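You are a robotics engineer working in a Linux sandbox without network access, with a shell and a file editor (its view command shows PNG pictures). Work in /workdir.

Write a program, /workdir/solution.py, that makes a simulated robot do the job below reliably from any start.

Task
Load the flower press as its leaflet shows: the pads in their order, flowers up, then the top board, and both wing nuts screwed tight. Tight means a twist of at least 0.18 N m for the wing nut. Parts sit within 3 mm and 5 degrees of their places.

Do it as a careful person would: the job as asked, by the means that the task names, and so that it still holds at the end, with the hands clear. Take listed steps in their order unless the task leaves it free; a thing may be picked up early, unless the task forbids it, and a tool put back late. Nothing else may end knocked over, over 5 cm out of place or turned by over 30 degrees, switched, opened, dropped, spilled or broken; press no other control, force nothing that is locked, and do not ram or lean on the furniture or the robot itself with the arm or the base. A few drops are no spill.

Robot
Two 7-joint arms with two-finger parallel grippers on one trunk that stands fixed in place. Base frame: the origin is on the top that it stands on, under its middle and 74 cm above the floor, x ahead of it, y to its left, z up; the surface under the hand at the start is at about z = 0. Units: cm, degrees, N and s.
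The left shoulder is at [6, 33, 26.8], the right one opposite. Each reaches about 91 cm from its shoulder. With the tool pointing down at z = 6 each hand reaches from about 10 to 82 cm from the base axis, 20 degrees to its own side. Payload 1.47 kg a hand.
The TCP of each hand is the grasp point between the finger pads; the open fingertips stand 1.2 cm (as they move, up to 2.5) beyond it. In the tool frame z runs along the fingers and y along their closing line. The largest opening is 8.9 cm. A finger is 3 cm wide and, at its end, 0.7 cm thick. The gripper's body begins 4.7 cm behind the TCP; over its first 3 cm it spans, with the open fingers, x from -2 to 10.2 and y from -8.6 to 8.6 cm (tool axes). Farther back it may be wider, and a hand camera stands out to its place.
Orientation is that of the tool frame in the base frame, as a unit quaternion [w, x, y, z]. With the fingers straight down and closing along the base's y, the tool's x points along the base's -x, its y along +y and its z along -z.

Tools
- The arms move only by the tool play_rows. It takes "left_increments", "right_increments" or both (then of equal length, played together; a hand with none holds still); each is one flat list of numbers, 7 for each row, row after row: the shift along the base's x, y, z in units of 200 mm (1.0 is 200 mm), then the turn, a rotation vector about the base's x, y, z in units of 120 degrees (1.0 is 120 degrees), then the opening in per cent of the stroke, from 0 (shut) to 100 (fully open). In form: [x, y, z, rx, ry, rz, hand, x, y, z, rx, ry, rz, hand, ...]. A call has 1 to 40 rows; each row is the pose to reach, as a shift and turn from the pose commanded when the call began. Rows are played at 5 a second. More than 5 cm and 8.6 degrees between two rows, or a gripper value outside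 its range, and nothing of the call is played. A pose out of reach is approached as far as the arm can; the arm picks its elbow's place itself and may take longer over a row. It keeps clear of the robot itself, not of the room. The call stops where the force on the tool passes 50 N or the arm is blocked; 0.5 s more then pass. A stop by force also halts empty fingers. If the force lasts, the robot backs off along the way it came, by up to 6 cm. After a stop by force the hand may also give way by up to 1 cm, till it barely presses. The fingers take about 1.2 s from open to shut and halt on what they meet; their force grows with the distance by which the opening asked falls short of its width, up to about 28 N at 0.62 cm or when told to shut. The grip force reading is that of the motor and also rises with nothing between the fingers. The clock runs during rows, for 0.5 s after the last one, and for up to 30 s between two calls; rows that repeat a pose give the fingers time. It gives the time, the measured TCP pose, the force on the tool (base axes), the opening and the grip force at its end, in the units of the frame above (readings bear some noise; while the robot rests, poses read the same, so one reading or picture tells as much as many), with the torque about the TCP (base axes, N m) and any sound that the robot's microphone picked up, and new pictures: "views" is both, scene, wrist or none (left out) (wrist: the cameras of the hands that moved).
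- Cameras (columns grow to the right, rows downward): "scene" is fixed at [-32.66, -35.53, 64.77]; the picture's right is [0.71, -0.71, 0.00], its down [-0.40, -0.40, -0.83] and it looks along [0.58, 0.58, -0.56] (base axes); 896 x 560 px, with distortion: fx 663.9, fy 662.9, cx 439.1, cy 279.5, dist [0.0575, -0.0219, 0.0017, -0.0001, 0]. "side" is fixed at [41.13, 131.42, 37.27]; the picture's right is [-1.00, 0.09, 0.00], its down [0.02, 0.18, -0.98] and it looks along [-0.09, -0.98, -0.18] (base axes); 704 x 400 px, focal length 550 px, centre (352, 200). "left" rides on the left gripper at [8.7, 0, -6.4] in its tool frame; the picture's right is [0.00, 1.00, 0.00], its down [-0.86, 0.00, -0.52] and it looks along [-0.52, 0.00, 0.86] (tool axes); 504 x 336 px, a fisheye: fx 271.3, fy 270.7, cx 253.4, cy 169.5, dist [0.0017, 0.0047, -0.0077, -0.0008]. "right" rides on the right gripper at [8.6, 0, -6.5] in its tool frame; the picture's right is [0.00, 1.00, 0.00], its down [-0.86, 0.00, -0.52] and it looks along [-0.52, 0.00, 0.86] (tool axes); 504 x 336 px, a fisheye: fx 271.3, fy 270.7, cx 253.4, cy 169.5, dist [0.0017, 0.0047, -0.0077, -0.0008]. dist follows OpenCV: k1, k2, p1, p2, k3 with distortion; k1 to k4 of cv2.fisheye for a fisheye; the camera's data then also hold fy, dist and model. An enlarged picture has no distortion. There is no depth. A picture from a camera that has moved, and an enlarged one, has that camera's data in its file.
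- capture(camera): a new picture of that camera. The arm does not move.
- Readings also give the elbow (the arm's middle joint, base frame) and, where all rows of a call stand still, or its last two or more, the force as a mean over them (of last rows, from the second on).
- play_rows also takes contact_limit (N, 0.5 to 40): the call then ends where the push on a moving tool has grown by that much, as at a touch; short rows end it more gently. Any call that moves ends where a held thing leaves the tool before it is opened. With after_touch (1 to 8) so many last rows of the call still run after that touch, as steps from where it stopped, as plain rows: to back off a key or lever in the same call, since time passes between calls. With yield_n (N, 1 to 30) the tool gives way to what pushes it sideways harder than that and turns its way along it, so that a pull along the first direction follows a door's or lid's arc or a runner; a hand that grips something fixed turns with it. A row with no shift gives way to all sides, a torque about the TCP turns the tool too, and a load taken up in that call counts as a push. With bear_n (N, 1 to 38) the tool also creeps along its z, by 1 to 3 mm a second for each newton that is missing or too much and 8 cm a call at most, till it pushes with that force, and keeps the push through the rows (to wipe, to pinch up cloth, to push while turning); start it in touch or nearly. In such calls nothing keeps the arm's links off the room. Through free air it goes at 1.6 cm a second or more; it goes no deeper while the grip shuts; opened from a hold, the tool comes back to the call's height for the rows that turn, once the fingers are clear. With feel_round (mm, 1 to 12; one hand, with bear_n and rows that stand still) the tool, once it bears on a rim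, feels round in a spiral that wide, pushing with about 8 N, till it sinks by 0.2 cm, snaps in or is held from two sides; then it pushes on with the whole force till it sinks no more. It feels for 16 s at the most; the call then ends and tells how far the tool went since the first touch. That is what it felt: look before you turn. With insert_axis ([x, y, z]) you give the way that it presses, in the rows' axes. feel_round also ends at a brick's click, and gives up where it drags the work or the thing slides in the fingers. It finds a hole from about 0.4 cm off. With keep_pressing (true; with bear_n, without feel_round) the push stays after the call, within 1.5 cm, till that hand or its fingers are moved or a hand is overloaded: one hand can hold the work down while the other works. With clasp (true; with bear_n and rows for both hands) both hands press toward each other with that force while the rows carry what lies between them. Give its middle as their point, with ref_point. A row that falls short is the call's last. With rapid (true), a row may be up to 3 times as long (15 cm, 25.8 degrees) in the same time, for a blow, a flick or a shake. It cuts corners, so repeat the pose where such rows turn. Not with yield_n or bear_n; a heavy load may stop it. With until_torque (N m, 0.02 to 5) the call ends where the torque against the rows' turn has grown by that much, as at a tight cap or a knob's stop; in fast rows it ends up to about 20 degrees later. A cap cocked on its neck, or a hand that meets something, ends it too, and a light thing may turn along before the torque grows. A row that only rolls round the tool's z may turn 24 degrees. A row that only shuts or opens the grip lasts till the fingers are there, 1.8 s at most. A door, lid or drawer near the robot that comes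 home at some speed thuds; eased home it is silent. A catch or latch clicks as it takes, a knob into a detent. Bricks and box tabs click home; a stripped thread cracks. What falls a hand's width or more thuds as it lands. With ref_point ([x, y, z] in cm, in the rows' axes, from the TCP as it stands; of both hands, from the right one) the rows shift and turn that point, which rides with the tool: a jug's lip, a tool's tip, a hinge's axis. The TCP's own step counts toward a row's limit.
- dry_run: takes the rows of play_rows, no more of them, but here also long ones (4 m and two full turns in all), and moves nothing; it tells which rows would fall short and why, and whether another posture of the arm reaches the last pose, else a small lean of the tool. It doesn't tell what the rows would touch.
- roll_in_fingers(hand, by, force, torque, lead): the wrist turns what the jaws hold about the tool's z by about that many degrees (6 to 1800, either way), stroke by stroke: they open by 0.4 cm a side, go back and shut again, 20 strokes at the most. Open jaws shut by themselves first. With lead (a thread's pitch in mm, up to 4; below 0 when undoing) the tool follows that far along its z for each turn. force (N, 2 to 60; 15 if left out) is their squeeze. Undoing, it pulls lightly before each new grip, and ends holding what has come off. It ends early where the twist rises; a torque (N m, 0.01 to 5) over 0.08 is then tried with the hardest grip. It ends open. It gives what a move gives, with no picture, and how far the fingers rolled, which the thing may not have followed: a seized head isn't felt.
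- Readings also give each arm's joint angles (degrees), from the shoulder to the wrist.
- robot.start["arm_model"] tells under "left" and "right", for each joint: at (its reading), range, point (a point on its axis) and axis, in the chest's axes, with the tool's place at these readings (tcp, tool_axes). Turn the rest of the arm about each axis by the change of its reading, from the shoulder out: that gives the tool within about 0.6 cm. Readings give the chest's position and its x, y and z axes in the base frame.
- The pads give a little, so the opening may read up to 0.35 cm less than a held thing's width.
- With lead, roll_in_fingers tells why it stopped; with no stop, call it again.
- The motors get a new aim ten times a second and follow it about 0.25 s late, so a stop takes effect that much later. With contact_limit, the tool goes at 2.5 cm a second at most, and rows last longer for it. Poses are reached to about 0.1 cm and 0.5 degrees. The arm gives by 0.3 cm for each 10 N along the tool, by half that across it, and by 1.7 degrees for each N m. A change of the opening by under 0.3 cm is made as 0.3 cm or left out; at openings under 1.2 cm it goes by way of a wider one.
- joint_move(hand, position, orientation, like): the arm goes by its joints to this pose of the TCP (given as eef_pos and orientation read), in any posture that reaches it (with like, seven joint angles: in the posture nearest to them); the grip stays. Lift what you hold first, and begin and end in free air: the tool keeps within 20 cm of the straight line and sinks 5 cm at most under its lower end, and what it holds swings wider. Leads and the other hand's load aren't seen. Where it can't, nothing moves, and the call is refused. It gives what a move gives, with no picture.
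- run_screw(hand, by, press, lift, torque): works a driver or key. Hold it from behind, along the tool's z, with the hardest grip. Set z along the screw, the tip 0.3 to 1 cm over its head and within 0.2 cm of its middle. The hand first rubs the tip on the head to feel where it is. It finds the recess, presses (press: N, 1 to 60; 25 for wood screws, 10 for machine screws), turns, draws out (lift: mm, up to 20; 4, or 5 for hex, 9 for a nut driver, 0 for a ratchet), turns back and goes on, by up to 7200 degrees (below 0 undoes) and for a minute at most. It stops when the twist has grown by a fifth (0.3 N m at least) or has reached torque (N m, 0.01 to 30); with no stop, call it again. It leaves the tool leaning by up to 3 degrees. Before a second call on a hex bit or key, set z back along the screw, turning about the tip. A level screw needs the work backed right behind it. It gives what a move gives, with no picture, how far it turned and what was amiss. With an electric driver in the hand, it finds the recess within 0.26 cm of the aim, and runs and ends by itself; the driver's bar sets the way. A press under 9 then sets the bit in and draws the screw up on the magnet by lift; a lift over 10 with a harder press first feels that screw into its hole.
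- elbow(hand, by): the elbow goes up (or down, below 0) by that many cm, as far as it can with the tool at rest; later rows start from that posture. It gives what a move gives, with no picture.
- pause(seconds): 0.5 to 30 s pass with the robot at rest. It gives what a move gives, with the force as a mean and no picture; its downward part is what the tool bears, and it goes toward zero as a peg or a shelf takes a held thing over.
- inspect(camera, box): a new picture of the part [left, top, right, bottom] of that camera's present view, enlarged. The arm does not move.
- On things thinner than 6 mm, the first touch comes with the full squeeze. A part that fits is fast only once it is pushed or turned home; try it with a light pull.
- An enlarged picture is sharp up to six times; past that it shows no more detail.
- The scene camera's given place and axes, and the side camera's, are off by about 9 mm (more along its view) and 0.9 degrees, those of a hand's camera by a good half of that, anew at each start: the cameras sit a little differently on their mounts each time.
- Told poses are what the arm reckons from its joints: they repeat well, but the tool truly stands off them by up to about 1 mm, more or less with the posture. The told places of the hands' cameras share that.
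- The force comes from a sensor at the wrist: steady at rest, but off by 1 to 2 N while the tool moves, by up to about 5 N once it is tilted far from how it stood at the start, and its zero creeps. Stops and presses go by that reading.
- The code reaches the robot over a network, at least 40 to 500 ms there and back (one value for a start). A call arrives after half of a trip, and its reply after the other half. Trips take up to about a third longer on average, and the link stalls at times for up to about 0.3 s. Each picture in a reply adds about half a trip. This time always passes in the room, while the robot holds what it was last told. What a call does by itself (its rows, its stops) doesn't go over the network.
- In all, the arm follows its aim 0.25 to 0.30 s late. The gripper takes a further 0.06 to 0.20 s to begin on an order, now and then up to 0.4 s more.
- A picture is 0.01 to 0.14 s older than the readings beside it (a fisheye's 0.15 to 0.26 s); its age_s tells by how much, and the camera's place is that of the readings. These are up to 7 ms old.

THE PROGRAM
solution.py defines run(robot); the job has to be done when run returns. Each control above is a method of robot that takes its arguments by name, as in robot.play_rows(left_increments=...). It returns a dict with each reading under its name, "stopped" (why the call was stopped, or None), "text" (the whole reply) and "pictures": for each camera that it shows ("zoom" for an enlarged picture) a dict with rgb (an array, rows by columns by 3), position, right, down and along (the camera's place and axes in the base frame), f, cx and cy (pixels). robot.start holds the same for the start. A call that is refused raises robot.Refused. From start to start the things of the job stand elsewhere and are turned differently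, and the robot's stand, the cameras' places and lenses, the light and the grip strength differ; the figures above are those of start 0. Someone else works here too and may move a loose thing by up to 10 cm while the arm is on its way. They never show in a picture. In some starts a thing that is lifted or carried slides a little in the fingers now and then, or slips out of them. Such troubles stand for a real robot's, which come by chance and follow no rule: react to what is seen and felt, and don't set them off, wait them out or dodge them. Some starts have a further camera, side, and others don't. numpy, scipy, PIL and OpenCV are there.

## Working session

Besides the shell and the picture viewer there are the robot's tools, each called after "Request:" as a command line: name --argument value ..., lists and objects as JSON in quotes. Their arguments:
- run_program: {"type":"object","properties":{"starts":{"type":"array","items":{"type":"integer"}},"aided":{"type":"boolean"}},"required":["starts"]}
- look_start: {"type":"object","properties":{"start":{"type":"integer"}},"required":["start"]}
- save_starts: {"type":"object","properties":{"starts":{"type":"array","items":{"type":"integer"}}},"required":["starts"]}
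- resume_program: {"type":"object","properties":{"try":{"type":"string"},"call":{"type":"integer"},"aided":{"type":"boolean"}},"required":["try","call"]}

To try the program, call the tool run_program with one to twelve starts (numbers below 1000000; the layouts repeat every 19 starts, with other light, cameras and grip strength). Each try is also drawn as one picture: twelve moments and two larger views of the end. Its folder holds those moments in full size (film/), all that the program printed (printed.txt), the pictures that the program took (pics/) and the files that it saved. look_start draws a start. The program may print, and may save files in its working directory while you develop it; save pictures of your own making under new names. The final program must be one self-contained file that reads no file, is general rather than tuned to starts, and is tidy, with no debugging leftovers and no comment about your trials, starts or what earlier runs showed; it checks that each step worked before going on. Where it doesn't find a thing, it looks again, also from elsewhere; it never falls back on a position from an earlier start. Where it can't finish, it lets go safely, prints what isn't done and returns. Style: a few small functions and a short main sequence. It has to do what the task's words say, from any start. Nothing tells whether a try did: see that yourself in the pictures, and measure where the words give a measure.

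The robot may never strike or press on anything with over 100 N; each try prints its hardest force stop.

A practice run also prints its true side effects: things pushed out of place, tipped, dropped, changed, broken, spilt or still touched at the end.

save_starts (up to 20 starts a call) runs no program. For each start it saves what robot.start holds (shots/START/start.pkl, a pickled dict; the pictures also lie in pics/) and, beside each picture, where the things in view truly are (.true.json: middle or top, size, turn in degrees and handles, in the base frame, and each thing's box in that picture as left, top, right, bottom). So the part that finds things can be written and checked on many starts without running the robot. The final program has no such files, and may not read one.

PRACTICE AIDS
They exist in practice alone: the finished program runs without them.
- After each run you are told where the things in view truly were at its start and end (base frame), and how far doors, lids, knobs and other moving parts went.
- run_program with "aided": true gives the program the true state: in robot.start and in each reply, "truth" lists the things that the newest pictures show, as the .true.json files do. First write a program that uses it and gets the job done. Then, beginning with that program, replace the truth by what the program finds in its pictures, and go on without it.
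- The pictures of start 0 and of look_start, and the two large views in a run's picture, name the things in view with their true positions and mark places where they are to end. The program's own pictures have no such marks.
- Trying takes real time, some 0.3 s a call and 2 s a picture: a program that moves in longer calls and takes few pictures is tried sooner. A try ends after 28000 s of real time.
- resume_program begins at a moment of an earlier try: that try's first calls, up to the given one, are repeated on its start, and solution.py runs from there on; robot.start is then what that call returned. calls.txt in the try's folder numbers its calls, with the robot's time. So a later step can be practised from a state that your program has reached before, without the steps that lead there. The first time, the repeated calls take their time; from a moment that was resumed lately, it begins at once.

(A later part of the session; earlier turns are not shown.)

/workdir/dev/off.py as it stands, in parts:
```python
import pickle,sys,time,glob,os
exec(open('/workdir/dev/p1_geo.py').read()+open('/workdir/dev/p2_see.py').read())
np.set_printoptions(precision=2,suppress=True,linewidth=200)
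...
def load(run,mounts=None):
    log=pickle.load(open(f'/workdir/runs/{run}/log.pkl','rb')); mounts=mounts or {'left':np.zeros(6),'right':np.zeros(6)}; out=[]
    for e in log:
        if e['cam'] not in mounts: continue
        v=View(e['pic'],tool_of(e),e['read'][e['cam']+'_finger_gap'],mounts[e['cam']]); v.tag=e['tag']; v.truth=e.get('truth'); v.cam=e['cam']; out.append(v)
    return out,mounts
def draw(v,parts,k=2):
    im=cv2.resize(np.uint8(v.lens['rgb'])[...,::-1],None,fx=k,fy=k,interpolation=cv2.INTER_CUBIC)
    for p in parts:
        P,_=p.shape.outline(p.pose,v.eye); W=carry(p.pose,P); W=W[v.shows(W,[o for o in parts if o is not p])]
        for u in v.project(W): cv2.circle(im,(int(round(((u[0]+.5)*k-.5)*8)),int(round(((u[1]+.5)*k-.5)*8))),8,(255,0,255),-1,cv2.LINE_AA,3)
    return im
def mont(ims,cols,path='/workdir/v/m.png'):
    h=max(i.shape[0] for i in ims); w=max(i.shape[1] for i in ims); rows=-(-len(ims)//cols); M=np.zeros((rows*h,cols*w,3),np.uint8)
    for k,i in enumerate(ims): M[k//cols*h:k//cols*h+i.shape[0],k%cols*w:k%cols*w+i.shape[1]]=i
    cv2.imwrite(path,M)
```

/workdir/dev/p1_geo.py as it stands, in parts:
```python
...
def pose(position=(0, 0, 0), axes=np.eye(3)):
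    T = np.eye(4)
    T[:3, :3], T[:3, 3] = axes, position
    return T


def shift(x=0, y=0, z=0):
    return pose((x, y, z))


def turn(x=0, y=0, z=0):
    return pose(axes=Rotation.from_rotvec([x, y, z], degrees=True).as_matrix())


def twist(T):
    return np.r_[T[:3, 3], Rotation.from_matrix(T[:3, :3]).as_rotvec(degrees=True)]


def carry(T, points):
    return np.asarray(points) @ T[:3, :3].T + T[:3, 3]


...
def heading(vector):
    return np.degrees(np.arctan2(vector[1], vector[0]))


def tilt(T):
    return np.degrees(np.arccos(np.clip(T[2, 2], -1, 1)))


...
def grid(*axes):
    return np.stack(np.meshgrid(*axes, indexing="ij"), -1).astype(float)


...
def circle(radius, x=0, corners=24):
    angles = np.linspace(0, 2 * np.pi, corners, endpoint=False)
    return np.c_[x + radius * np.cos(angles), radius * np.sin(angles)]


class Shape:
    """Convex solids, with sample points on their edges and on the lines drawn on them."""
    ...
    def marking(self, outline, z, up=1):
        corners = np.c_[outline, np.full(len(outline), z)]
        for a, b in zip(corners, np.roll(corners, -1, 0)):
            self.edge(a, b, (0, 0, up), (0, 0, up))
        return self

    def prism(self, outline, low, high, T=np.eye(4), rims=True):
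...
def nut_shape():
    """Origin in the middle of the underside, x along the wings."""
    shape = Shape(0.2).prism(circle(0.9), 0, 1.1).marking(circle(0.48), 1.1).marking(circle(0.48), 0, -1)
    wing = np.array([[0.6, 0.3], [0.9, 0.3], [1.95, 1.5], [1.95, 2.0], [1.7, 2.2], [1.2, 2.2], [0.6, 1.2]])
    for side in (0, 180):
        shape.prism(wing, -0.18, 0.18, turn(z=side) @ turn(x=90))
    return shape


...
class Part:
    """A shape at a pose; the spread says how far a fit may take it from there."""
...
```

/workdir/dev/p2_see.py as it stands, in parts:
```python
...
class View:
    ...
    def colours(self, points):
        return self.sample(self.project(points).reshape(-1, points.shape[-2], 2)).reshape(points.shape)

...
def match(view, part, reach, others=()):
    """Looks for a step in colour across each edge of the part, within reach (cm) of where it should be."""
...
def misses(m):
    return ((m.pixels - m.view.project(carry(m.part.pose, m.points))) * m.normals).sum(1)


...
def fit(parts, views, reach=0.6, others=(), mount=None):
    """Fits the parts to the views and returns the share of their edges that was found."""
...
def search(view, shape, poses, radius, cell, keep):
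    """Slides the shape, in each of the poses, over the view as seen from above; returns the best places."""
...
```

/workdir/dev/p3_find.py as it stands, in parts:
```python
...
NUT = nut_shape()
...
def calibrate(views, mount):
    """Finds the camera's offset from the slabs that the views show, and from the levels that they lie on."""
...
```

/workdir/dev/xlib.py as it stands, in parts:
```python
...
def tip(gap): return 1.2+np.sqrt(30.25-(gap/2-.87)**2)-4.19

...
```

View /workdir/v/m.png

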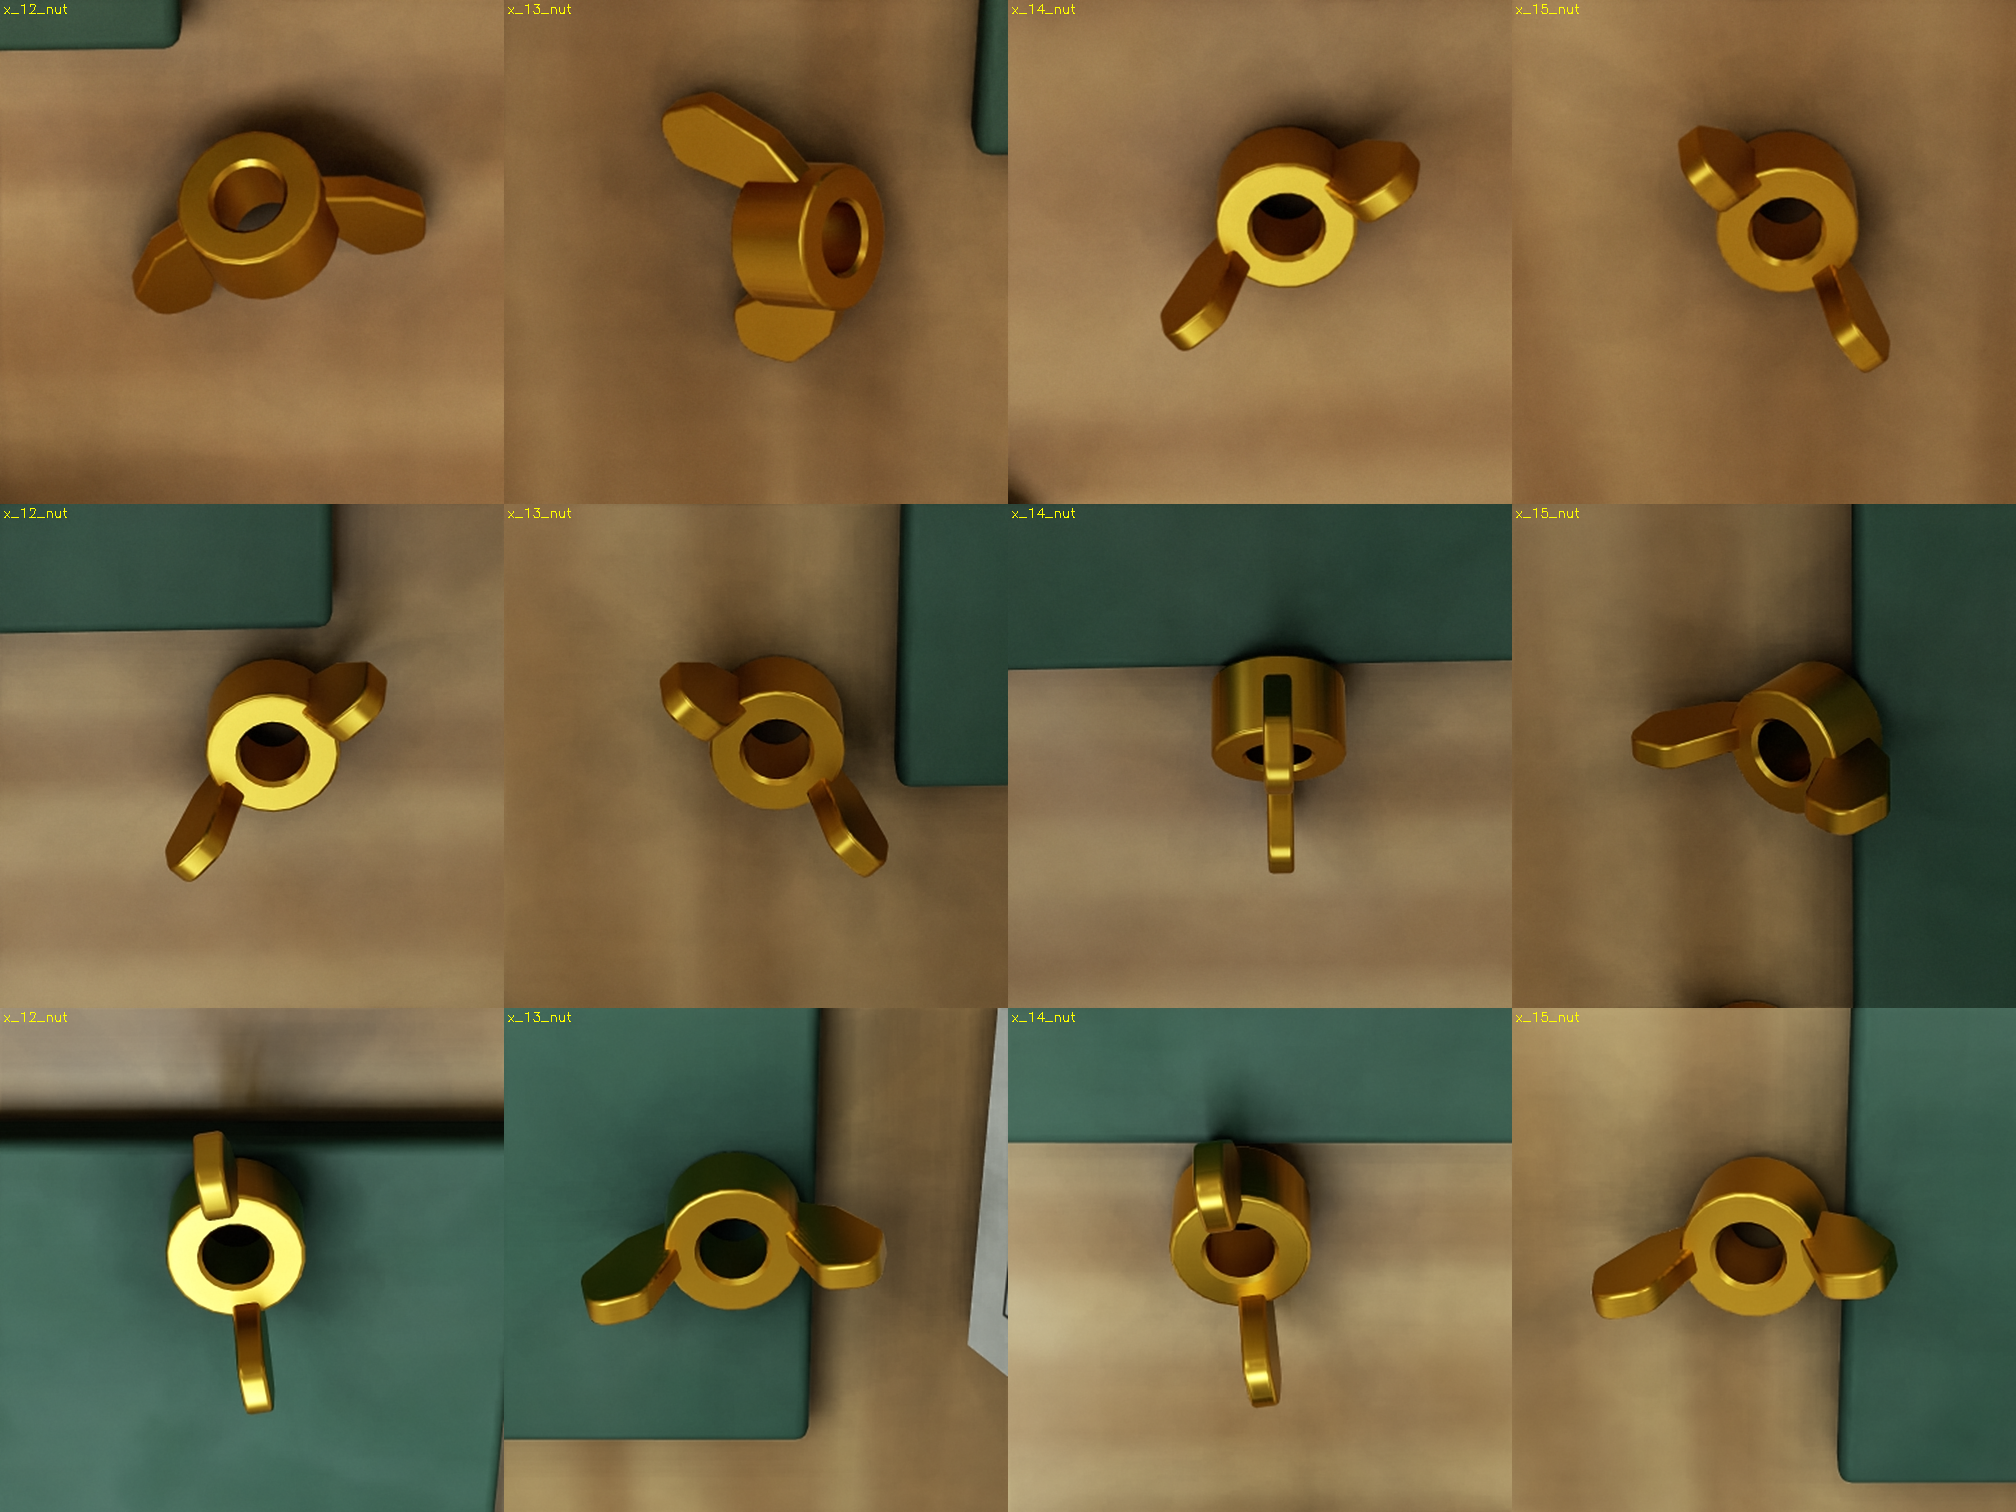

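```bash
cd /workdir && cat >> dev/p3_find.py <<'E'


def find_nut(views, spot):
    """The nut near this spot, however it lies: (share of its edges found, part)."""
    upright = [turn(z=a) for a in range(0, 180, 12)]
    tipped = [turn(z=a) @ turn(y=b) @ turn(z=c) for a, b, c in
              product(range(0, 360, 20), range(20, 160, 20), range(0, 180, 22))]
    best = (0, None)
    for turns, keep in ((upright, 2), (tipped, 6)):
        for view in views:
            for _, T in search(view, NUT, [pose(spot) @ T @ shift(z=-1) for T in turns], 1.6, 0.07, keep):
                part = Part("wing nut", NUT, T)
                fit([part], views, 0.45)
                best = max(best, (fit([part], views, 0.15), part), key=lambda item: item[0])
        if best[0] > 0.8:
            break
    return best
E
cat > dev/t9.py <<'E'
exec(open('/workdir/dev/off.py').read()); exec(open('/workdir/dev/p3_find.py').read())
ims=[]; rect=[]
for run in ('007_start7','007_start14','007_start11'):
    V,m=load(run); f='/workdir/v/calR_%s.pkl'%run
    if not os.path.exists(f):
        print(calibrate([v for v in V if v.tag=='R'],m['right'])[0]); pickle.dump(m['right'],open(f,'wb'))
    m['right'][:]=pickle.load(open(f,'rb')); N=[v for v in V if v.tag=='nut']
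    for k in(0,1):
        W=N[2*k:2*k+2]; tr=[t for t in W[0].truth if t['name']=='wing nut'][k]; t=time.time()
        sh,p=find_nut(W,np.r_[tr['centre'][:2],1.5]+[.5,-.4,0])
        print(run,'%.1fs'%(time.time()-t),'%.2f'%sh,carry(p.pose,[0,0,1.1]),heading(p.pose[:,0]).round(),tilt(p.pose).round(),tr['centre'],tr['yaw'],tr['tilt'])
        ims+=[draw(v,[p],1) for v in W]
        for v in W:
            e=carry(inv(p.pose),v.eye)
            if abs(e[1])/norm(e)>.45:
                G=grid(np.arange(2.6,-.4,-.01),np.arange(-2.5,2.5,.01),[.18*np.sign(e[1])])[:,:,0][...,[1,2,0]]
                im=np.uint8(v.colours(carry(p.pose,G)))[...,::-1].copy()
                for x in np.arange(-2,2.1,.5):
                    for z in np.arange(0,2.6,.5): cv2.circle(im,(int((x+2.5)*100),int((2.6-z)*100)),1,(255,255,255),-1)
                rect.append(im)
mont(ims,4); mont(rect,3,'/workdir/v/m2.png')
E
python3 dev/t9.py
```

```text
0.7589861347622292
007_start7 2.3s 0.55 [11.59 -5.75  0.86] -73.0 124.0 [11.6, -5.7, 0.8] 107.0 124
007_start7 2.3s 0.42 [ 17.11 -11.45   1.22] 128.0 0.0 [17.0, -11.5, 1.1] -52.0 0
0.8021382189465567
007_start14 2.3s 0.58 [13.05  6.4   1.08] 138.0 3.0 [13.0, 6.4, 1.1] -44.0 0
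007_start14 2.3s 0.66 [13.55 12.38  1.33] -179.0 37.0 [13.5, 12.4, 1.4] -179.0 38
0.8181045522813765
007_start11 2.3s 0.76 [42.47 -0.87  1.86] 10.0 1.0 [42.4, -0.8, 1.9] -170.0 0
007_start11 2.3s 0.75 [12.79 -0.72  1.23] -169.0 10.0 [12.7, -0.7, 1.2] 11.0 10
```

View /workdir/v/m2.png

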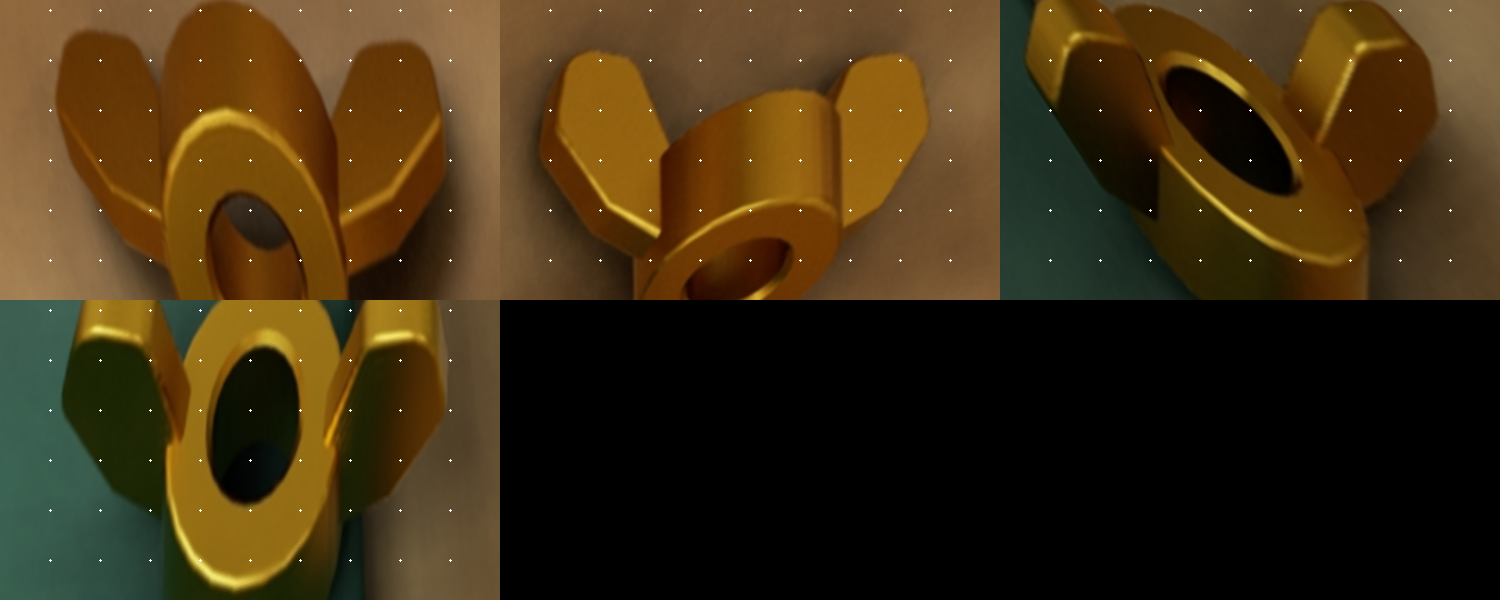

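```bash
cd /workdir && cat > dev/t10.py <<'E'
exec(open('/workdir/dev/off.py').read()); exec(open('/workdir/dev/p3_find.py').read())
def mk(q):
    r,h,bore,th,*w=q
    s=Shape(0.2).prism(circle(r),0,h).marking(circle(bore),h).marking(circle(bore),0,-1)
    for side in(0,180): s.prism(np.reshape(w,(-1,2)),-th,th,turn(z=side)@turn(x=90))
    return s
q=np.array([.9,1.1,.47,.18, .7,.33,1.4,.68,1.93,1.52,1.78,2.12,1.55,2.22,1.17,2.17,.7,1.1]); NUT=mk(q); D=[]
for run in ('007_start7','007_start14','007_start11'):
    V,m=load(run); m['right'][:]=pickle.load(open('/workdir/v/calR_%s.pkl'%run,'rb')); N=[v for v in V if v.tag=='nut']
    for k in(0,1):
        W=N[2*k:2*k+2]; tr=[t for t in W[0].truth if t['name']=='wing nut'][k]
        sh,p=find_nut(W,np.r_[tr['centre'][:2],1.5]); print('%.2f'%sh,carry(p.pose,[0,0,1.1]),tr['centre']); D+=[(v,Part('n',NUT,p.pose)) for v in W]
def cost(q,refit=False):
    s=mk(q); e=[]
    for v,p in D:
        p.shape=s
        if refit: fit([p],[v],.12)
        m=match(v,p,.07); e.append(np.mean(m.weights/(1+(misses(m)/2)**2)))
    return np.mean(e)
for step in(.05,.04,.03,.02,.02):
    c=cost(q,True)
    for i in range(len(q)):
        for s in(1,-1):
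            r=q.copy(); r[i]+=s*step*(.5 if i<4 else 1); d=cost(r)
            if d>c+.001: q,c=r,d; break
    print('%.3f'%c,q)
cost(q,True); mont([draw(v,[p],1) for v,p in D],4)
E
python3 dev/t10.py
```

```text
0.64 [11.55 -5.75  0.85] [11.6, -5.7, 0.8]
0.50 [ 17.13 -11.67   1.33] [17.0, -11.5, 1.1]
0.70 [13.04  6.4   1.11] [13.0, 6.4, 1.1]
0.72 [13.58 12.38  1.34] [13.5, 12.4, 1.4]
0.91 [42.48 -0.86  1.87] [42.4, -0.8, 1.9]
0.90 [12.79 -0.7   1.26] [12.7, -0.7, 1.2]
0.700 [0.9  1.1  0.44 0.18 0.75 0.33 1.4  0.68 1.93 1.52 1.78 2.12 1.55 2.22 1.17 2.17 0.7  1.1 ]
0.710 [0.9  1.1  0.44 0.18 0.75 0.29 1.4  0.68 1.93 1.52 1.82 2.12 1.55 2.22 1.17 2.17 0.7  1.1 ]
0.716 [0.9  1.1  0.44 0.18 0.75 0.29 1.4  0.68 1.96 1.52 1.82 2.12 1.55 2.22 1.14 2.17 0.7  1.1 ]
0.728 [0.9  1.1  0.44 0.18 0.77 0.29 1.4  0.68 1.96 1.52 1.82 2.12 1.55 2.22 1.14 2.17 0.7  1.1 ]
0.729 [0.9  1.1  0.44 0.18 0.77 0.29 1.4  0.66 1.96 1.52 1.82 2.12 1.55 2.22 1.14 2.17 0.7  1.1 ]
```

View /workdir/v/m.png

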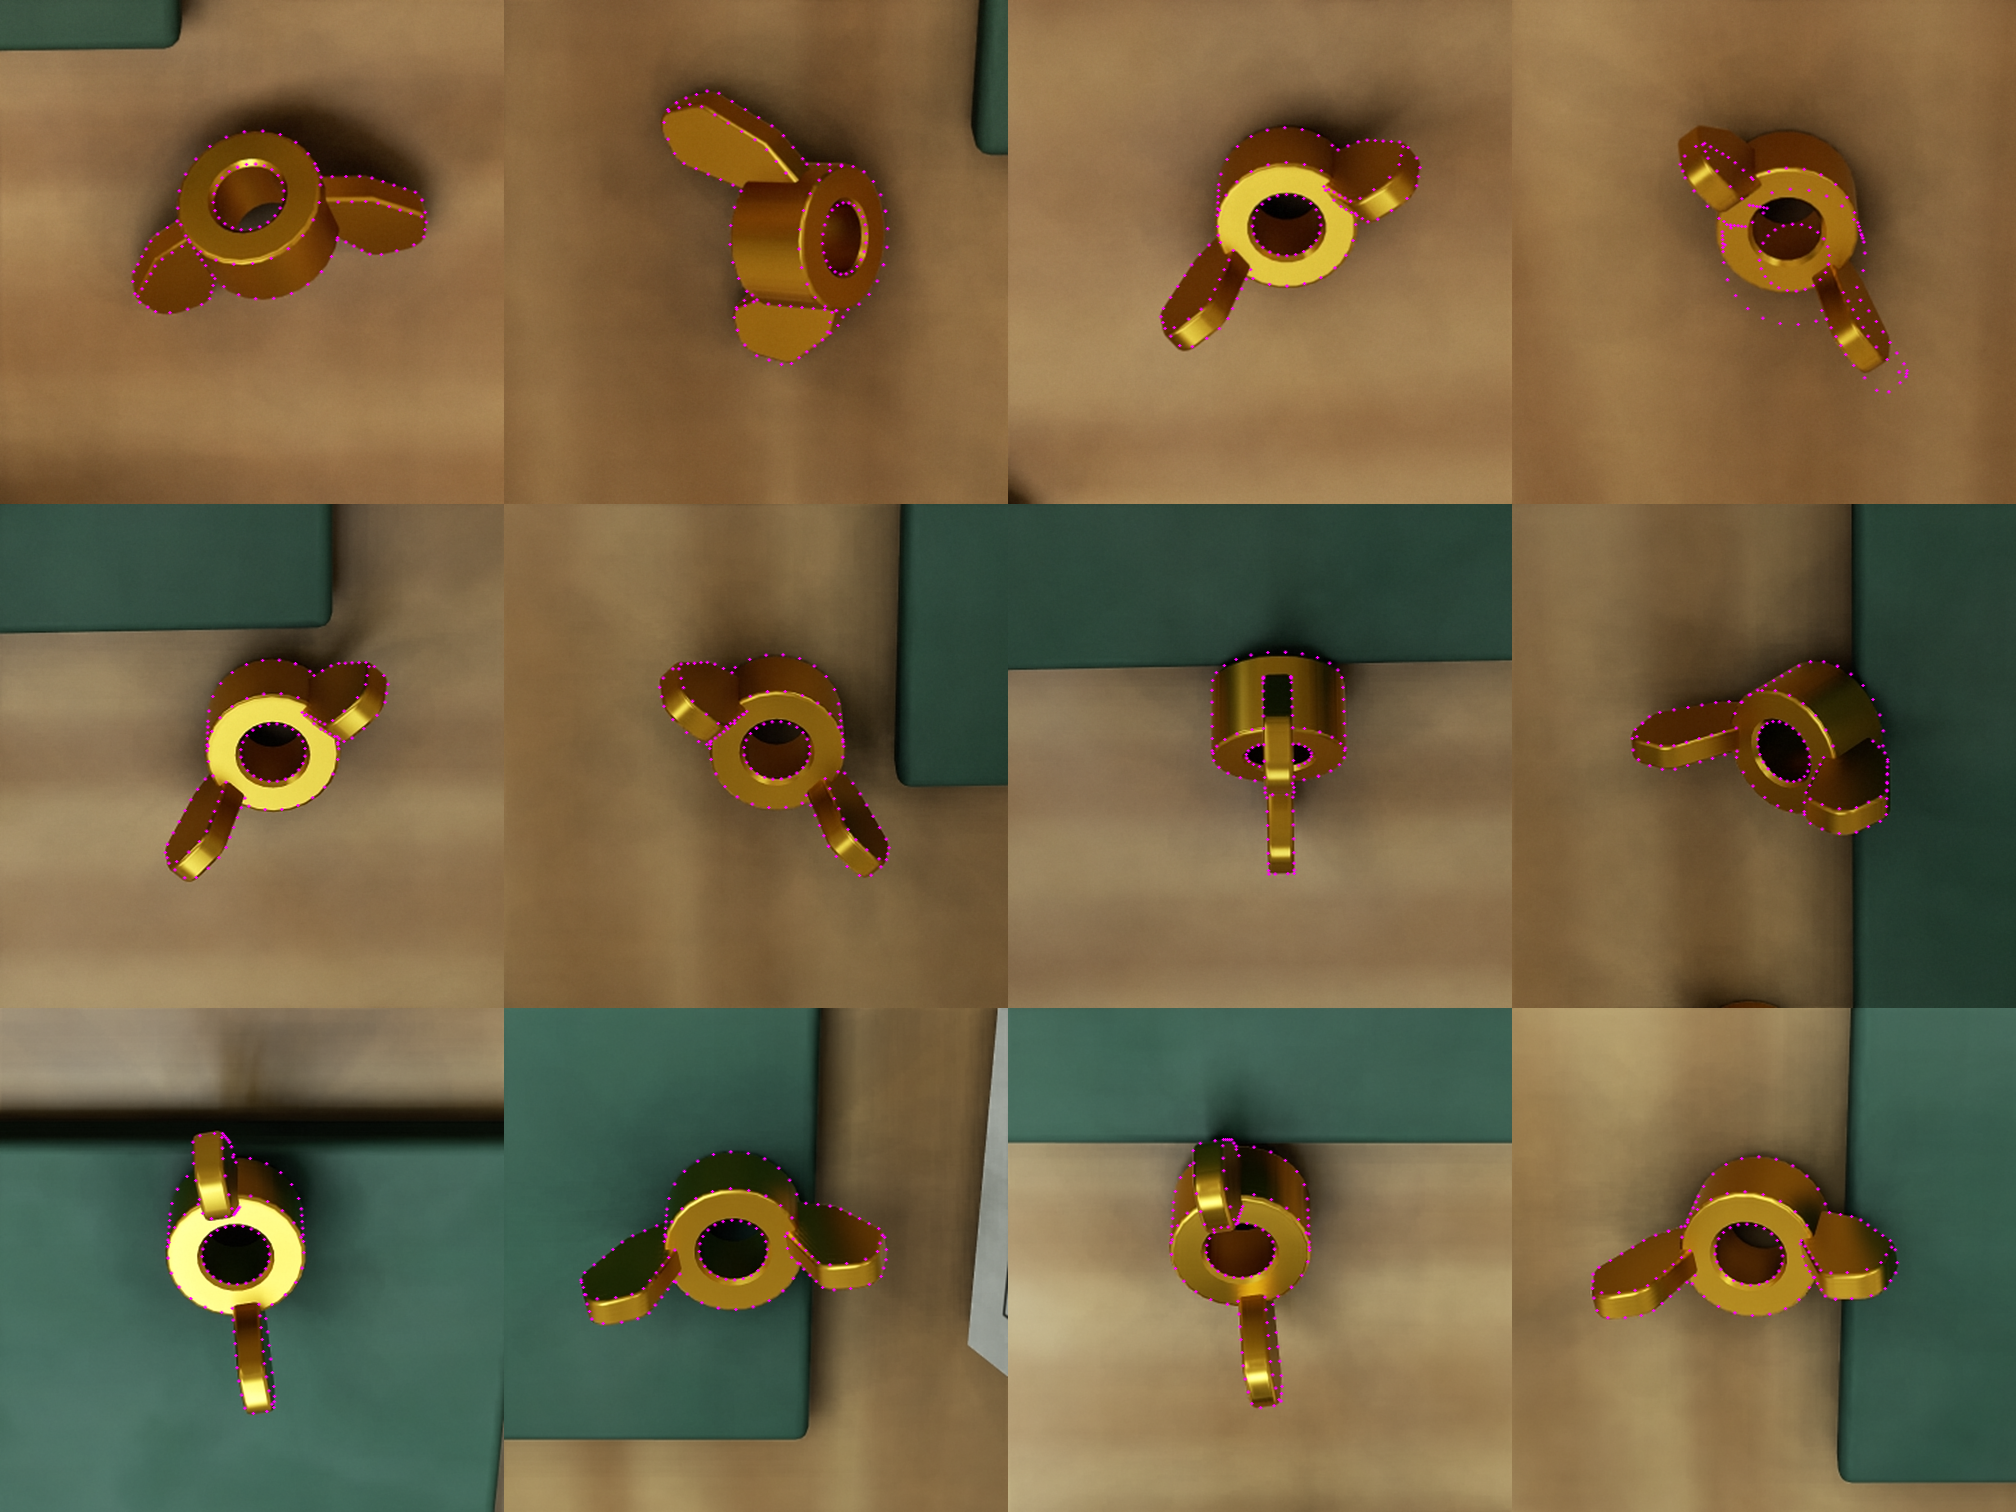

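```bash
cd /workdir && python3 - <<'E'
s=open('dev/p1_geo.py').read()
s=s.replace("marking(circle(0.48), 1.1).marking(circle(0.48), 0, -1)","marking(circle(0.45), 1.1).marking(circle(0.45), 0, -1)")
s=s.replace("[[0.6, 0.3], [0.9, 0.3], [1.95, 1.5], [1.95, 2.0], [1.7, 2.2], [1.2, 2.2], [0.6, 1.2]]","[[0.75, 0.3], [1.4, 0.66], [1.95, 1.52], [1.8, 2.12], [1.55, 2.22], [1.15, 2.17], [0.7, 1.1]]")
open('dev/p1_geo.py','w').write(s)
E
grep -H -E "^(touch|feel|nuttouch)" runs/008_*/printed.txt runs/009_*/printed.txt | cut -c1-110
cat > dev/t11.py <<'E'
exec(open('/workdir/dev/off.py').read()); exec(open('/workdir/dev/p3_find.py').read())
BOLT=Shape(.15).prism(circle(.4),-1.6,-.25,rims=False).marking(circle(.3),0)
ims=[]
for run in ['009_start13','009_start0']+['008_start%d'%k for k in(0,13,9,6,16,12)]:
    V,m=load(run); m['left'][:]=pickle.load(open('/workdir/v/cal_%s.pkl'%run,'rb'))[0]
    for v in V:
        if v.tag=='nutover' and v.lens['f']>400:
            b=[t for t in v.truth if t['name']=='press base']
            if not b: continue
            b=b[0]; B=pose(b['centre'])@turn(z=b['yaw']); tips=carry(B,[[-7.4,0,4],[7.4,0,4]]); tip=tips[norm(tips-v.tool[:3,3],axis=1).argmin()]
            nut=Part('n',NUT,v.tool@shift(z=2.68)@turn(x=180),np.array([.3,.3,.3,1,5,5])); s1=fit([nut],[v],.3); s1=fit([nut],[v],.1)
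            bolt=Part('b',BOLT,pose(tip),np.array([1,1,.003,.02,.02,.02])); s2=fit([bolt],[v],.3,[nut]); s2=fit([bolt],[v],.1,[nut])
            print(run,'%.2f %.2f'%(s1,s2),'in hand',twist(inv(v.tool@shift(z=2.68)@turn(x=180))@nut.pose),'bolt-truth',bolt.pose[:2,3]-tip[:2],'bolt-nut (tool xy)',((bolt.pose[:3,3]-nut.pose[:3,3])@v.tool[:3,:3])[:2],'world',(bolt.pose[:2,3]-nut.pose[:2,3]),v.tool[:3,3])
            ims.append(draw(v,[nut,bolt],1))
mont(ims[:8],4)
E
python3 dev/t11.py
```

```text
runs/008_start0/printed.txt:touch 188.9 [33.65, -21.98, 9.85] yaw 19.8 F [0.1, 0.6, 0.5] M [-0.06, 0.02, -0.01
runs/008_start0/printed.txt:touch 339.5 [27.43, -11.79, 9.85] yaw 20.1 F [-0.6, 1.1, 2.1] M [0.03, 0.0, 0.0] 1
runs/008_start12/printed.txt:touch 172.1 [41.68, -14.02, 9.89] yaw 20.0 F [0.0, -0.1, 0.6] M [0.04, 0.0, 0.01]
runs/008_start13/printed.txt:touch 173.5 [30.59, -19.94, 9.9] yaw 20.1 F [-0.2, 0.8, 0.6] M [-0.09, -0.04, 0.0
runs/008_start13/printed.txt:touch 317.0 [31.3, -7.92, 9.73] yaw 19.9 F [-0.2, 0.4, 0.5] M [-0.05, -0.03, -0.0
runs/008_start16/printed.txt:touch 221.9 [14.71, -17.88, 10.59] yaw 19.9 F [0.3, 0.3, 0.2] M [0.05, -0.04, 0.0
runs/008_start16/printed.txt:feel t 225.5 p [ 14.62 -17.79   9.85] yaw 19.9 z [ 0.002  0.002 -1.   ] F [0.5, -
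runs/008_start16/printed.txt:touch 410.3 [28.15, -26.76, 10.65] yaw 19.7 F [-0.7, 0.2, 0.2] M [0.04, -0.06, 0.
runs/008_start16/printed.txt:feel t 413.5 p [ 28.14 -26.63   9.86] yaw 20.2 z [ 0.001  0.004 -1.   ] F [-0.1, 
runs/008_start18/printed.txt:touch 195.4 [29.73, -19.19, 10.45] yaw 20.0 F [-0.1, 0.2, 0.3] M [-0.02, -0.01, 0
runs/008_start18/printed.txt:feel t 212.8 p [ 29.99 -19.41  10.55] yaw 20.2 z [ 0.002 -0.002 -1.   ] F [1.4, 2
runs/008_start4/printed.txt:touch 173.9 [20.3, -10.11, 9.94] yaw 19.9 F [0.3, 0.0, 0.4] M [0.04, 0.06, 0.0] 1.
runs/008_start4/printed.txt:touch 331.4 [33.92, -18.21, 10.61] yaw 19.9 F [-0.1, 0.0, -0.4] M [0.02, -0.04, 0.
runs/008_start4/printed.txt:feel t 349.1 p [ 34.31 -18.23   9.81] yaw 20.9 z [ 0.  0. -1.] F [0.3, 3.5, 4.8] M
runs/008_start6/printed.txt:touch 188.8 [42.61, -12.15, 10.6] yaw 20.2 F [-0.8, 0.3, 0.6] M [-0.04, -0.02, 0.0
runs/008_start6/printed.txt:feel t 192.6 p [ 42.57 -12.06   9.85] yaw 20.2 z [ 0.  0. -1.] F [-0.1, -0.3, 0.4]
runs/008_start6/printed.txt:touch 368.7 [44.29, 2.48, 12.0] yaw 20.1 F [0.0, 0.1, 0.3] M [-0.01, -0.02, 0.01] 
runs/008_start6/printed.txt:feel t 374.9 p [44.34  2.29 11.08] yaw 19.8 z [-0.005 -0.007 -1.   ] F [0.5, -0.4,
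runs/008_start9/printed.txt:touch 189.8 [30.6, -16.1, 10.65] yaw 20.0 F [-0.6, 0.4, 0.7] M [-0.03, 0.0, 0.01] 
runs/008_start9/printed.txt:feel t 193.1 p [ 30.62 -16.04   9.9 ] yaw 20.1 z [ 0.002  0.002 -1.   ] F [-0.2, -
runs/008_start9/printed.txt:touch 331.9 [9.95, 1.84, 9.75] yaw 20.0 F [-0.1, 0.5, -2.9] M [0.12, 0.08, 0.0] 0.
runs/009_start0/printed.txt:touch 208.4 [24.49, 6.94, 11.35] yaw 89.8 F [-0.1, 0.1, -0.1] Mz 0.0 gap 1.81 RF [
runs/009_start0/printed.txt:feel t 226.4 p [24.02  6.98 10.52] yaw 89.8 z [ 0.  0. -1.] F [-3.0, 2.6, 7.1] M [
runs/009_start0/printed.txt:touch 367.0 [38.38, 11.1, 11.32] yaw 89.8 F [0.1, 0.0, -0.1] Mz -0.01 gap 1.81 RF 
runs/009_start0/printed.txt:feel t 384.7 p [38.25 11.07 10.54] yaw 90.3 z [ 0.006 -0.006 -1.   ] F [0.4, -2.0,
runs/009_start13/printed.txt:touch 185.6 [24.52, 22.0, 10.59] yaw 89.8 F [0.3, 0.1, 1.0] Mz 0.0 gap 1.79 RF [0
runs/009_start13/printed.txt:touch 322.1 [39.39, 21.75, 11.35] yaw 90.0 F [-0.6, 0.4, 0.6] Mz 0.0 gap 1.79 RF 
runs/009_start13/printed.txt:feel t 326.2 p [39.3  21.72 10.6 ] yaw 90.0 z [-0.003  0.    -1.   ] F [0.2, 0.3,
runs/009_start2/printed.txt:touch 232.9 [25.02, 9.33, 12.68] yaw 90.0 F [-0.5, 0.0, 0.4] Mz 0.0 gap 1.79 RF [0
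runs/009_start2/printed.txt:feel t 250.4 p [25.03  9.61 12.57] yaw 88.9 z [ 0.004 -0.004 -1.   ] F [-3.1, 1.8,
009_start13 0.84 1.00 in hand [-0.23 -0.14 -0.19  0.88  1.2   0.29] bolt-truth [ 0.18 -0.09] bolt-nut (tool xy) [0.15 0.14] world [0.14 0.15] [24.5  21.98 13.32]
009_start13 0.80 1.00 in hand [-0.31 -0.14 -0.11  0.56  1.76 -0.04] bolt-truth [ 0.09 -0.15] bolt-nut (tool xy) [ 0.11 -0.11] world [-0.11  0.11] [39.37 21.82 13.28]
009_start0 0.95 0.95 in hand [-0.26 -0.21 -0.2   0.1   1.36  0.37] bolt-truth [ 0.24 -0.02] bolt-nut (tool xy) [0.21 0.15] world [0.15 0.21] [24.47  6.93 13.31]
009_start0 0.95 0.95 in hand [-0.3  -0.21 -0.27 -0.04  1.65  0.58] bolt-truth [0.24 0.03] bolt-nut (tool xy) [ 0.27 -0.14] world [-0.13  0.27] [38.45 11.09 13.3 ]
008_start0 0.91 0.84 in hand [-0.18 -0.13 -0.27  0.26  0.77  0.12] bolt-truth [ 0.08 -0.08] bolt-nut (tool xy) [ 0.2  -0.02] world [0.17 0.08] [ 33.63 -21.97  12.18]
008_start0 0.86 0.92 in hand [-0.16 -0.06 -0.19 -0.18  1.32  0.39] bolt-truth [ 0.05 -0.05] bolt-nut (tool xy) [0.19 0.07] world [ 0.2 -0. ] [ 27.47 -11.78  12.19]
008_start13 0.68 1.00 in hand [-0.02 -0.08  0.1   0.25  0.11  0.19] bolt-truth [-0.09 -0.11] bolt-nut (tool xy) [-0.19  0.  ] world [-0.19 -0.07] [ 30.6  -19.92  12.19]
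008_start13 0.08 0.95 in hand [ 0.05  0.   -0.08 -0.01  0.34 -0.26] bolt-truth [-0.15 -0.1 ] bolt-nut (tool xy) [-0.22  0.09] world [-0.17 -0.15] [31.26 -7.99 12.27]
008_start9 0.76 0.89 in hand [ 0.11 -0.19 -0.03 -0.14 -0.05  0.25] bolt-truth [ 0.16 -0.2 ] bolt-nut (tool xy) [-0.1  -0.03] world [-0.1  -0.01] [ 30.67 -16.1   12.24]
008_start9 0.20 0.49 in hand [ 0.1   0.14 -0.08  0.16  0.63 -1.22] bolt-truth [ 0.16 -0.02] bolt-nut (tool xy) [3.26 0.05] world [3.08 1.08] [ 9.94  1.89 12.16]
008_start6 0.73 0.81 in hand [-0.11  0.06  0.    0.3   2.84 -0.3 ] bolt-truth [-0.08 -0.07] bolt-nut (tool xy) [-0.12  0.03] world [-0.1  -0.07] [ 42.71 -12.1   12.25]
008_start6 0.64 0.52 in hand [ 0.07  0.01 -0.34 -0.66 -6.05  0.32] bolt-truth [-0.07 -0.12] bolt-nut (tool xy) [-0.19  0.23] world [-0.1  -0.29] [44.24  2.51 12.25]
008_start16 0.72 0.93 in hand [-0.16  0.08 -0.08  0.22  2.93 -0.5 ] bolt-truth [-0.04  0.04] bolt-nut (tool xy) [0.25 0.01] world [0.23 0.08] [ 14.61 -17.92  12.27]
008_start16 0.85 0.93 in hand [-0.13  0.   -0.16 -0.2   0.08  0.04] bolt-truth [-0.1   0.06] bolt-nut (tool xy) [ 0.01 -0.17] world [-0.05  0.17] [ 28.18 -26.8   12.18]
008_start12 0.84 0.97 in hand [-0.26  0.04 -0.29 -0.06  0.61  0.1 ] bolt-truth [-0.03 -0.05] bolt-nut (tool xy) [0.11 0.02] world [0.12 0.02] [ 41.69 -14.04  12.24]
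```

View /workdir/v/m.png

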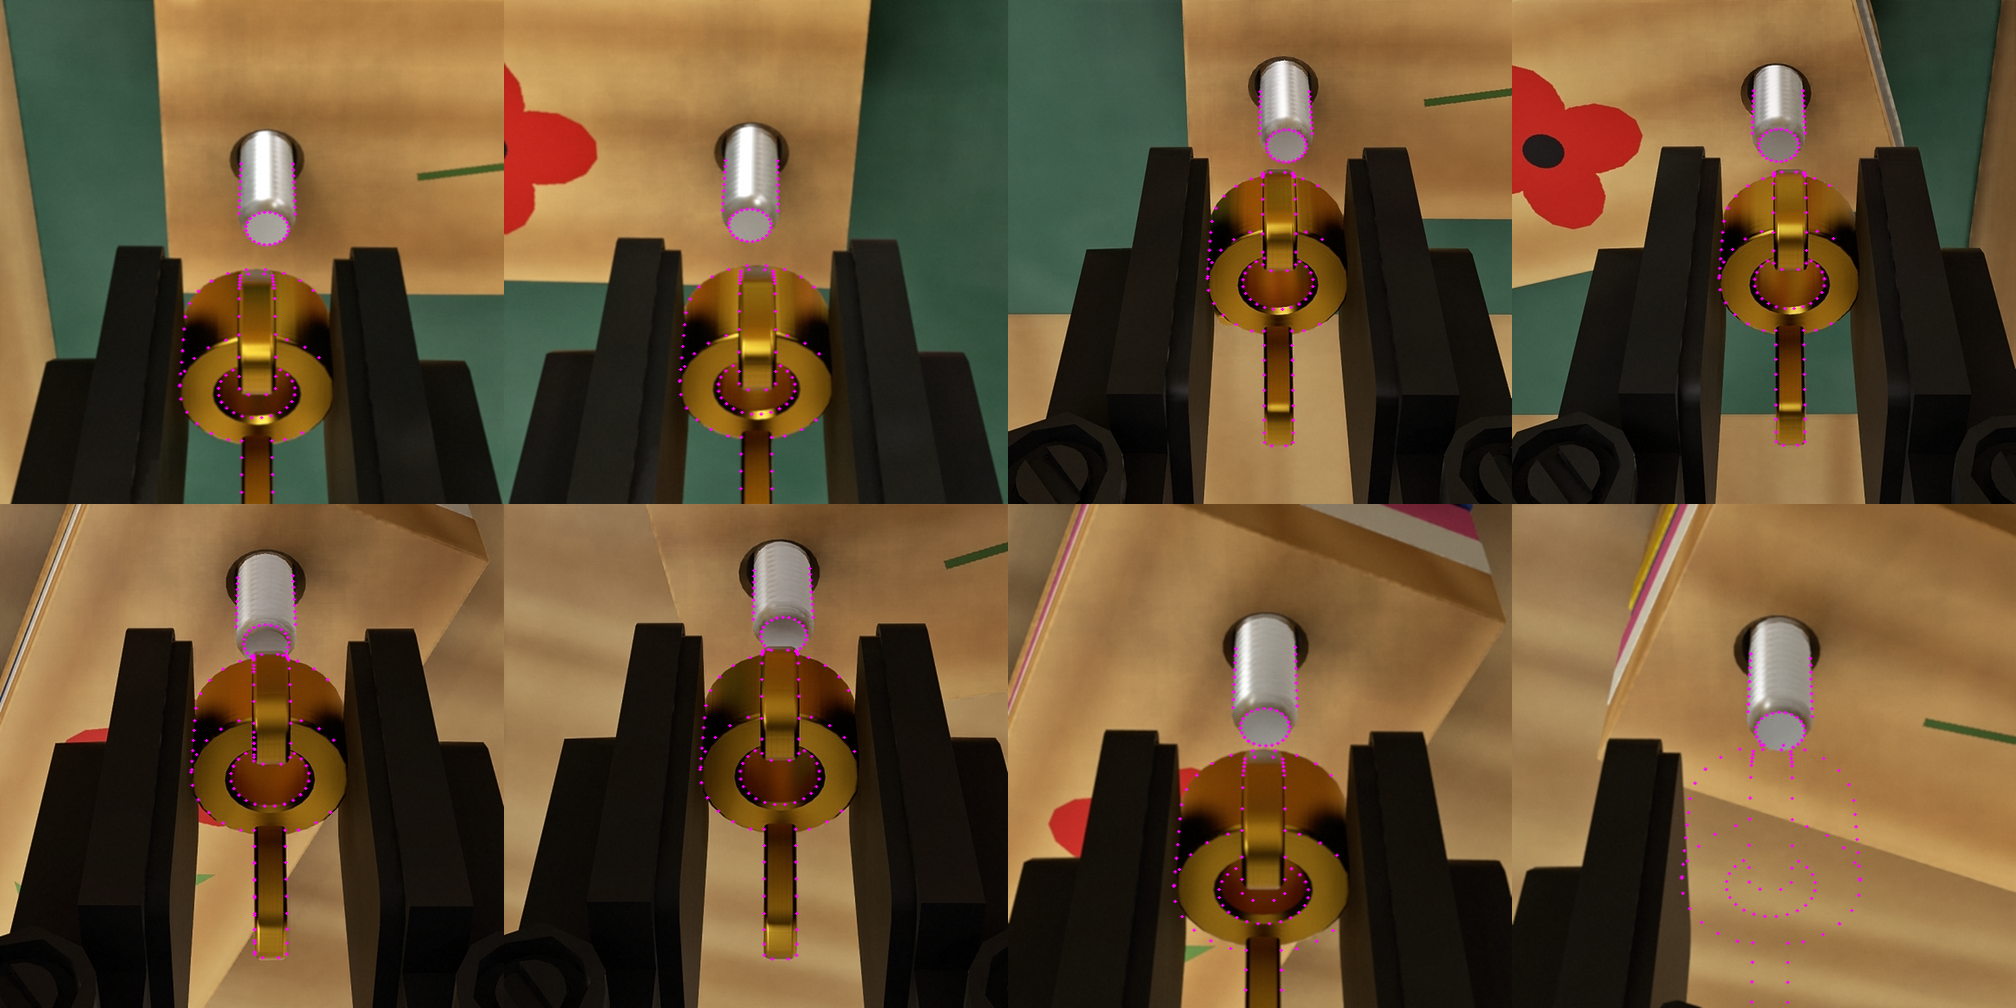

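```bash
cd /workdir
python3 - <<'E'
import pickle,json,numpy as np
s=pickle.load(open('/workdir/shots/0/start.pkl','rb'))
print([k for k in s]); print(s['arm_model']['left']); 
for t in json.load(open('/workdir/shots/1/pics/000_side.true.json')) if __import__('os').path.exists('/workdir/shots/1/pics/000_side.true.json') else []: print(t)
E
ls shots/1 shots/1/pics; python3 - <<'E'
import json,glob
seen=set()
for f in sorted(glob.glob('/workdir/shots/*/pics/*.true.json')):
    d=json.load(open(f)); d=d if isinstance(d,list) else d.get('things',d)
    for t in d:
        if t['name'] not in seen: seen.add(t['name']); print(f[15:22],{k:v for k,v in t.items() if k!='box'})
E
```

```text
['stopped', 'text', 'clock', 'left_eef_pos', 'left_orientation', 'left_wrist_force', 'left_moment', 'left_finger_gap', 'left_finger_force', 'left_joint angles', 'left_elbow', 'right_eef_pos', 'right_orientation', 'right_wrist_force', 'right_moment', 'right_finger_gap', 'right_finger_force', 'right_joint angles', 'right_elbow', 'chest position', 'chest axes', 'pictures', 'arm_model']
{'at': [-44.37, -24.81, 15.99, 122.57, 6.71, 81.45, 149.18], 'range': [[-175.0, 175.0], [-116.0, 118.0], [-175.0, 175.0], [-3.0, 181.0], [-175.0, 175.0], [-95.0, 178.0], [-175.0, 175.0]], 'point': [[6.0, 33.0, 0.0], [6.0, 33.0, 0.0], [-2.79, 24.4, 26.6], [1.5, 26.57, 28.72], [32.04, 43.72, 31.23], [32.04, 43.72, 31.23], [38.57, 47.61, 21.53]], 'axis': [[0.0, 0.0, -1.0], [-0.6993, 0.7148, 0.0], [0.2999, 0.2934, -0.9077], [-0.4935, 0.862, 0.1156], [-0.8495, -0.5062, 0.1487], [-0.5119, 0.859, 0.0001], [0.0001, 0.0, 1.0]], 'slides': [False, False, False, False, False, False, False], 'tcp': [38.57, 47.61, 6.55], 'tool_axes': [[-1.0, 0.0005, 0.0001], [0.0005, 1.0, 0.0], [-0.0001, 0.0, -1.0]]}
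time_s
things
shots/1:
pics
start.pkl

shots/1/pics:
000_left.json
000_left.png
000_left.true.json
000_right.json
000_right.png
000_right.true.json
000_scene.json
000_scene.png
000_scene.true.json
000_side.json
000_side.png
000_side.true.json
0/pics/ {'name': 'press base', 'centre': [18.3, 18.9, 4.8], 'size': [18.0, 5.6, 8.0], 'yaw': -90.0, 'tilt': 0, 'foot_top_z': [0.8, 8.8]}
0/pics/ {'name': 'buttercup pad', 'centre': [33.7, 8.4, 1.3], 'size': [18.0, 5.6, 0.9], 'yaw': 0.0, 'tilt': 0, 'foot_top_z': [0.8, 1.7]}
0/pics/ {'name': 'cornflower pad', 'centre': [33.7, 35.4, 1.3], 'size': [18.0, 5.6, 0.9], 'yaw': 0.0, 'tilt': 0, 'foot_top_z': [0.8, 1.7]}
0/pics/ {'name': 'dog rose pad', 'centre': [33.7, 17.4, 1.3], 'size': [18.0, 5.6, 0.9], 'yaw': 0.0, 'tilt': 0, 'foot_top_z': [0.8, 1.7]}
0/pics/ {'name': 'plain pad', 'centre': [33.7, 26.4, 1.3], 'size': [18.0, 5.6, 0.9], 'yaw': 0.0, 'tilt': 0, 'foot_top_z': [0.8, 1.7]}
0/pics/ {'name': 'top board', 'centre': [38.3, -7.7, 1.2], 'size': [18.0, 5.6, 1.2], 'yaw': -84.0, 'tilt': 4, 'foot_top_z': [0.0, 2.4]}
0/pics/ {'name': 'wing nut', 'centre': [14.6, -11.6, 1.1], 'size': [3.9, 1.8, 2.2], 'yaw': -155.0, 'tilt': 0, 'foot_top_z': [0.0, 2.2]}
0/pics/ {'name': 'leaflet', 'centre': [55.4, 17.9, 13.3], 'size': [42.0, 19.3, 26.5], 'yaw': -90.0, 'tilt': 0, 'foot_top_z': [0.0, 26.5]}
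0/pics/ {'name': 'craft board', 'centre': [28.8, 17.8, 0.4], 'size': [45.0, 29.5, 0.8], 'yaw': -90.0, 'tilt': 0, 'foot_top_z': [0.0, 0.8]}
0/pics/ {'name': 'welcome sign', 'centre': [61.7, -21.4, 2.5], 'size': [30.0, 3.6, 5.0], 'yaw': -90.0, 'tilt': 0, 'foot_top_z': [0.0, 5.0]}
```

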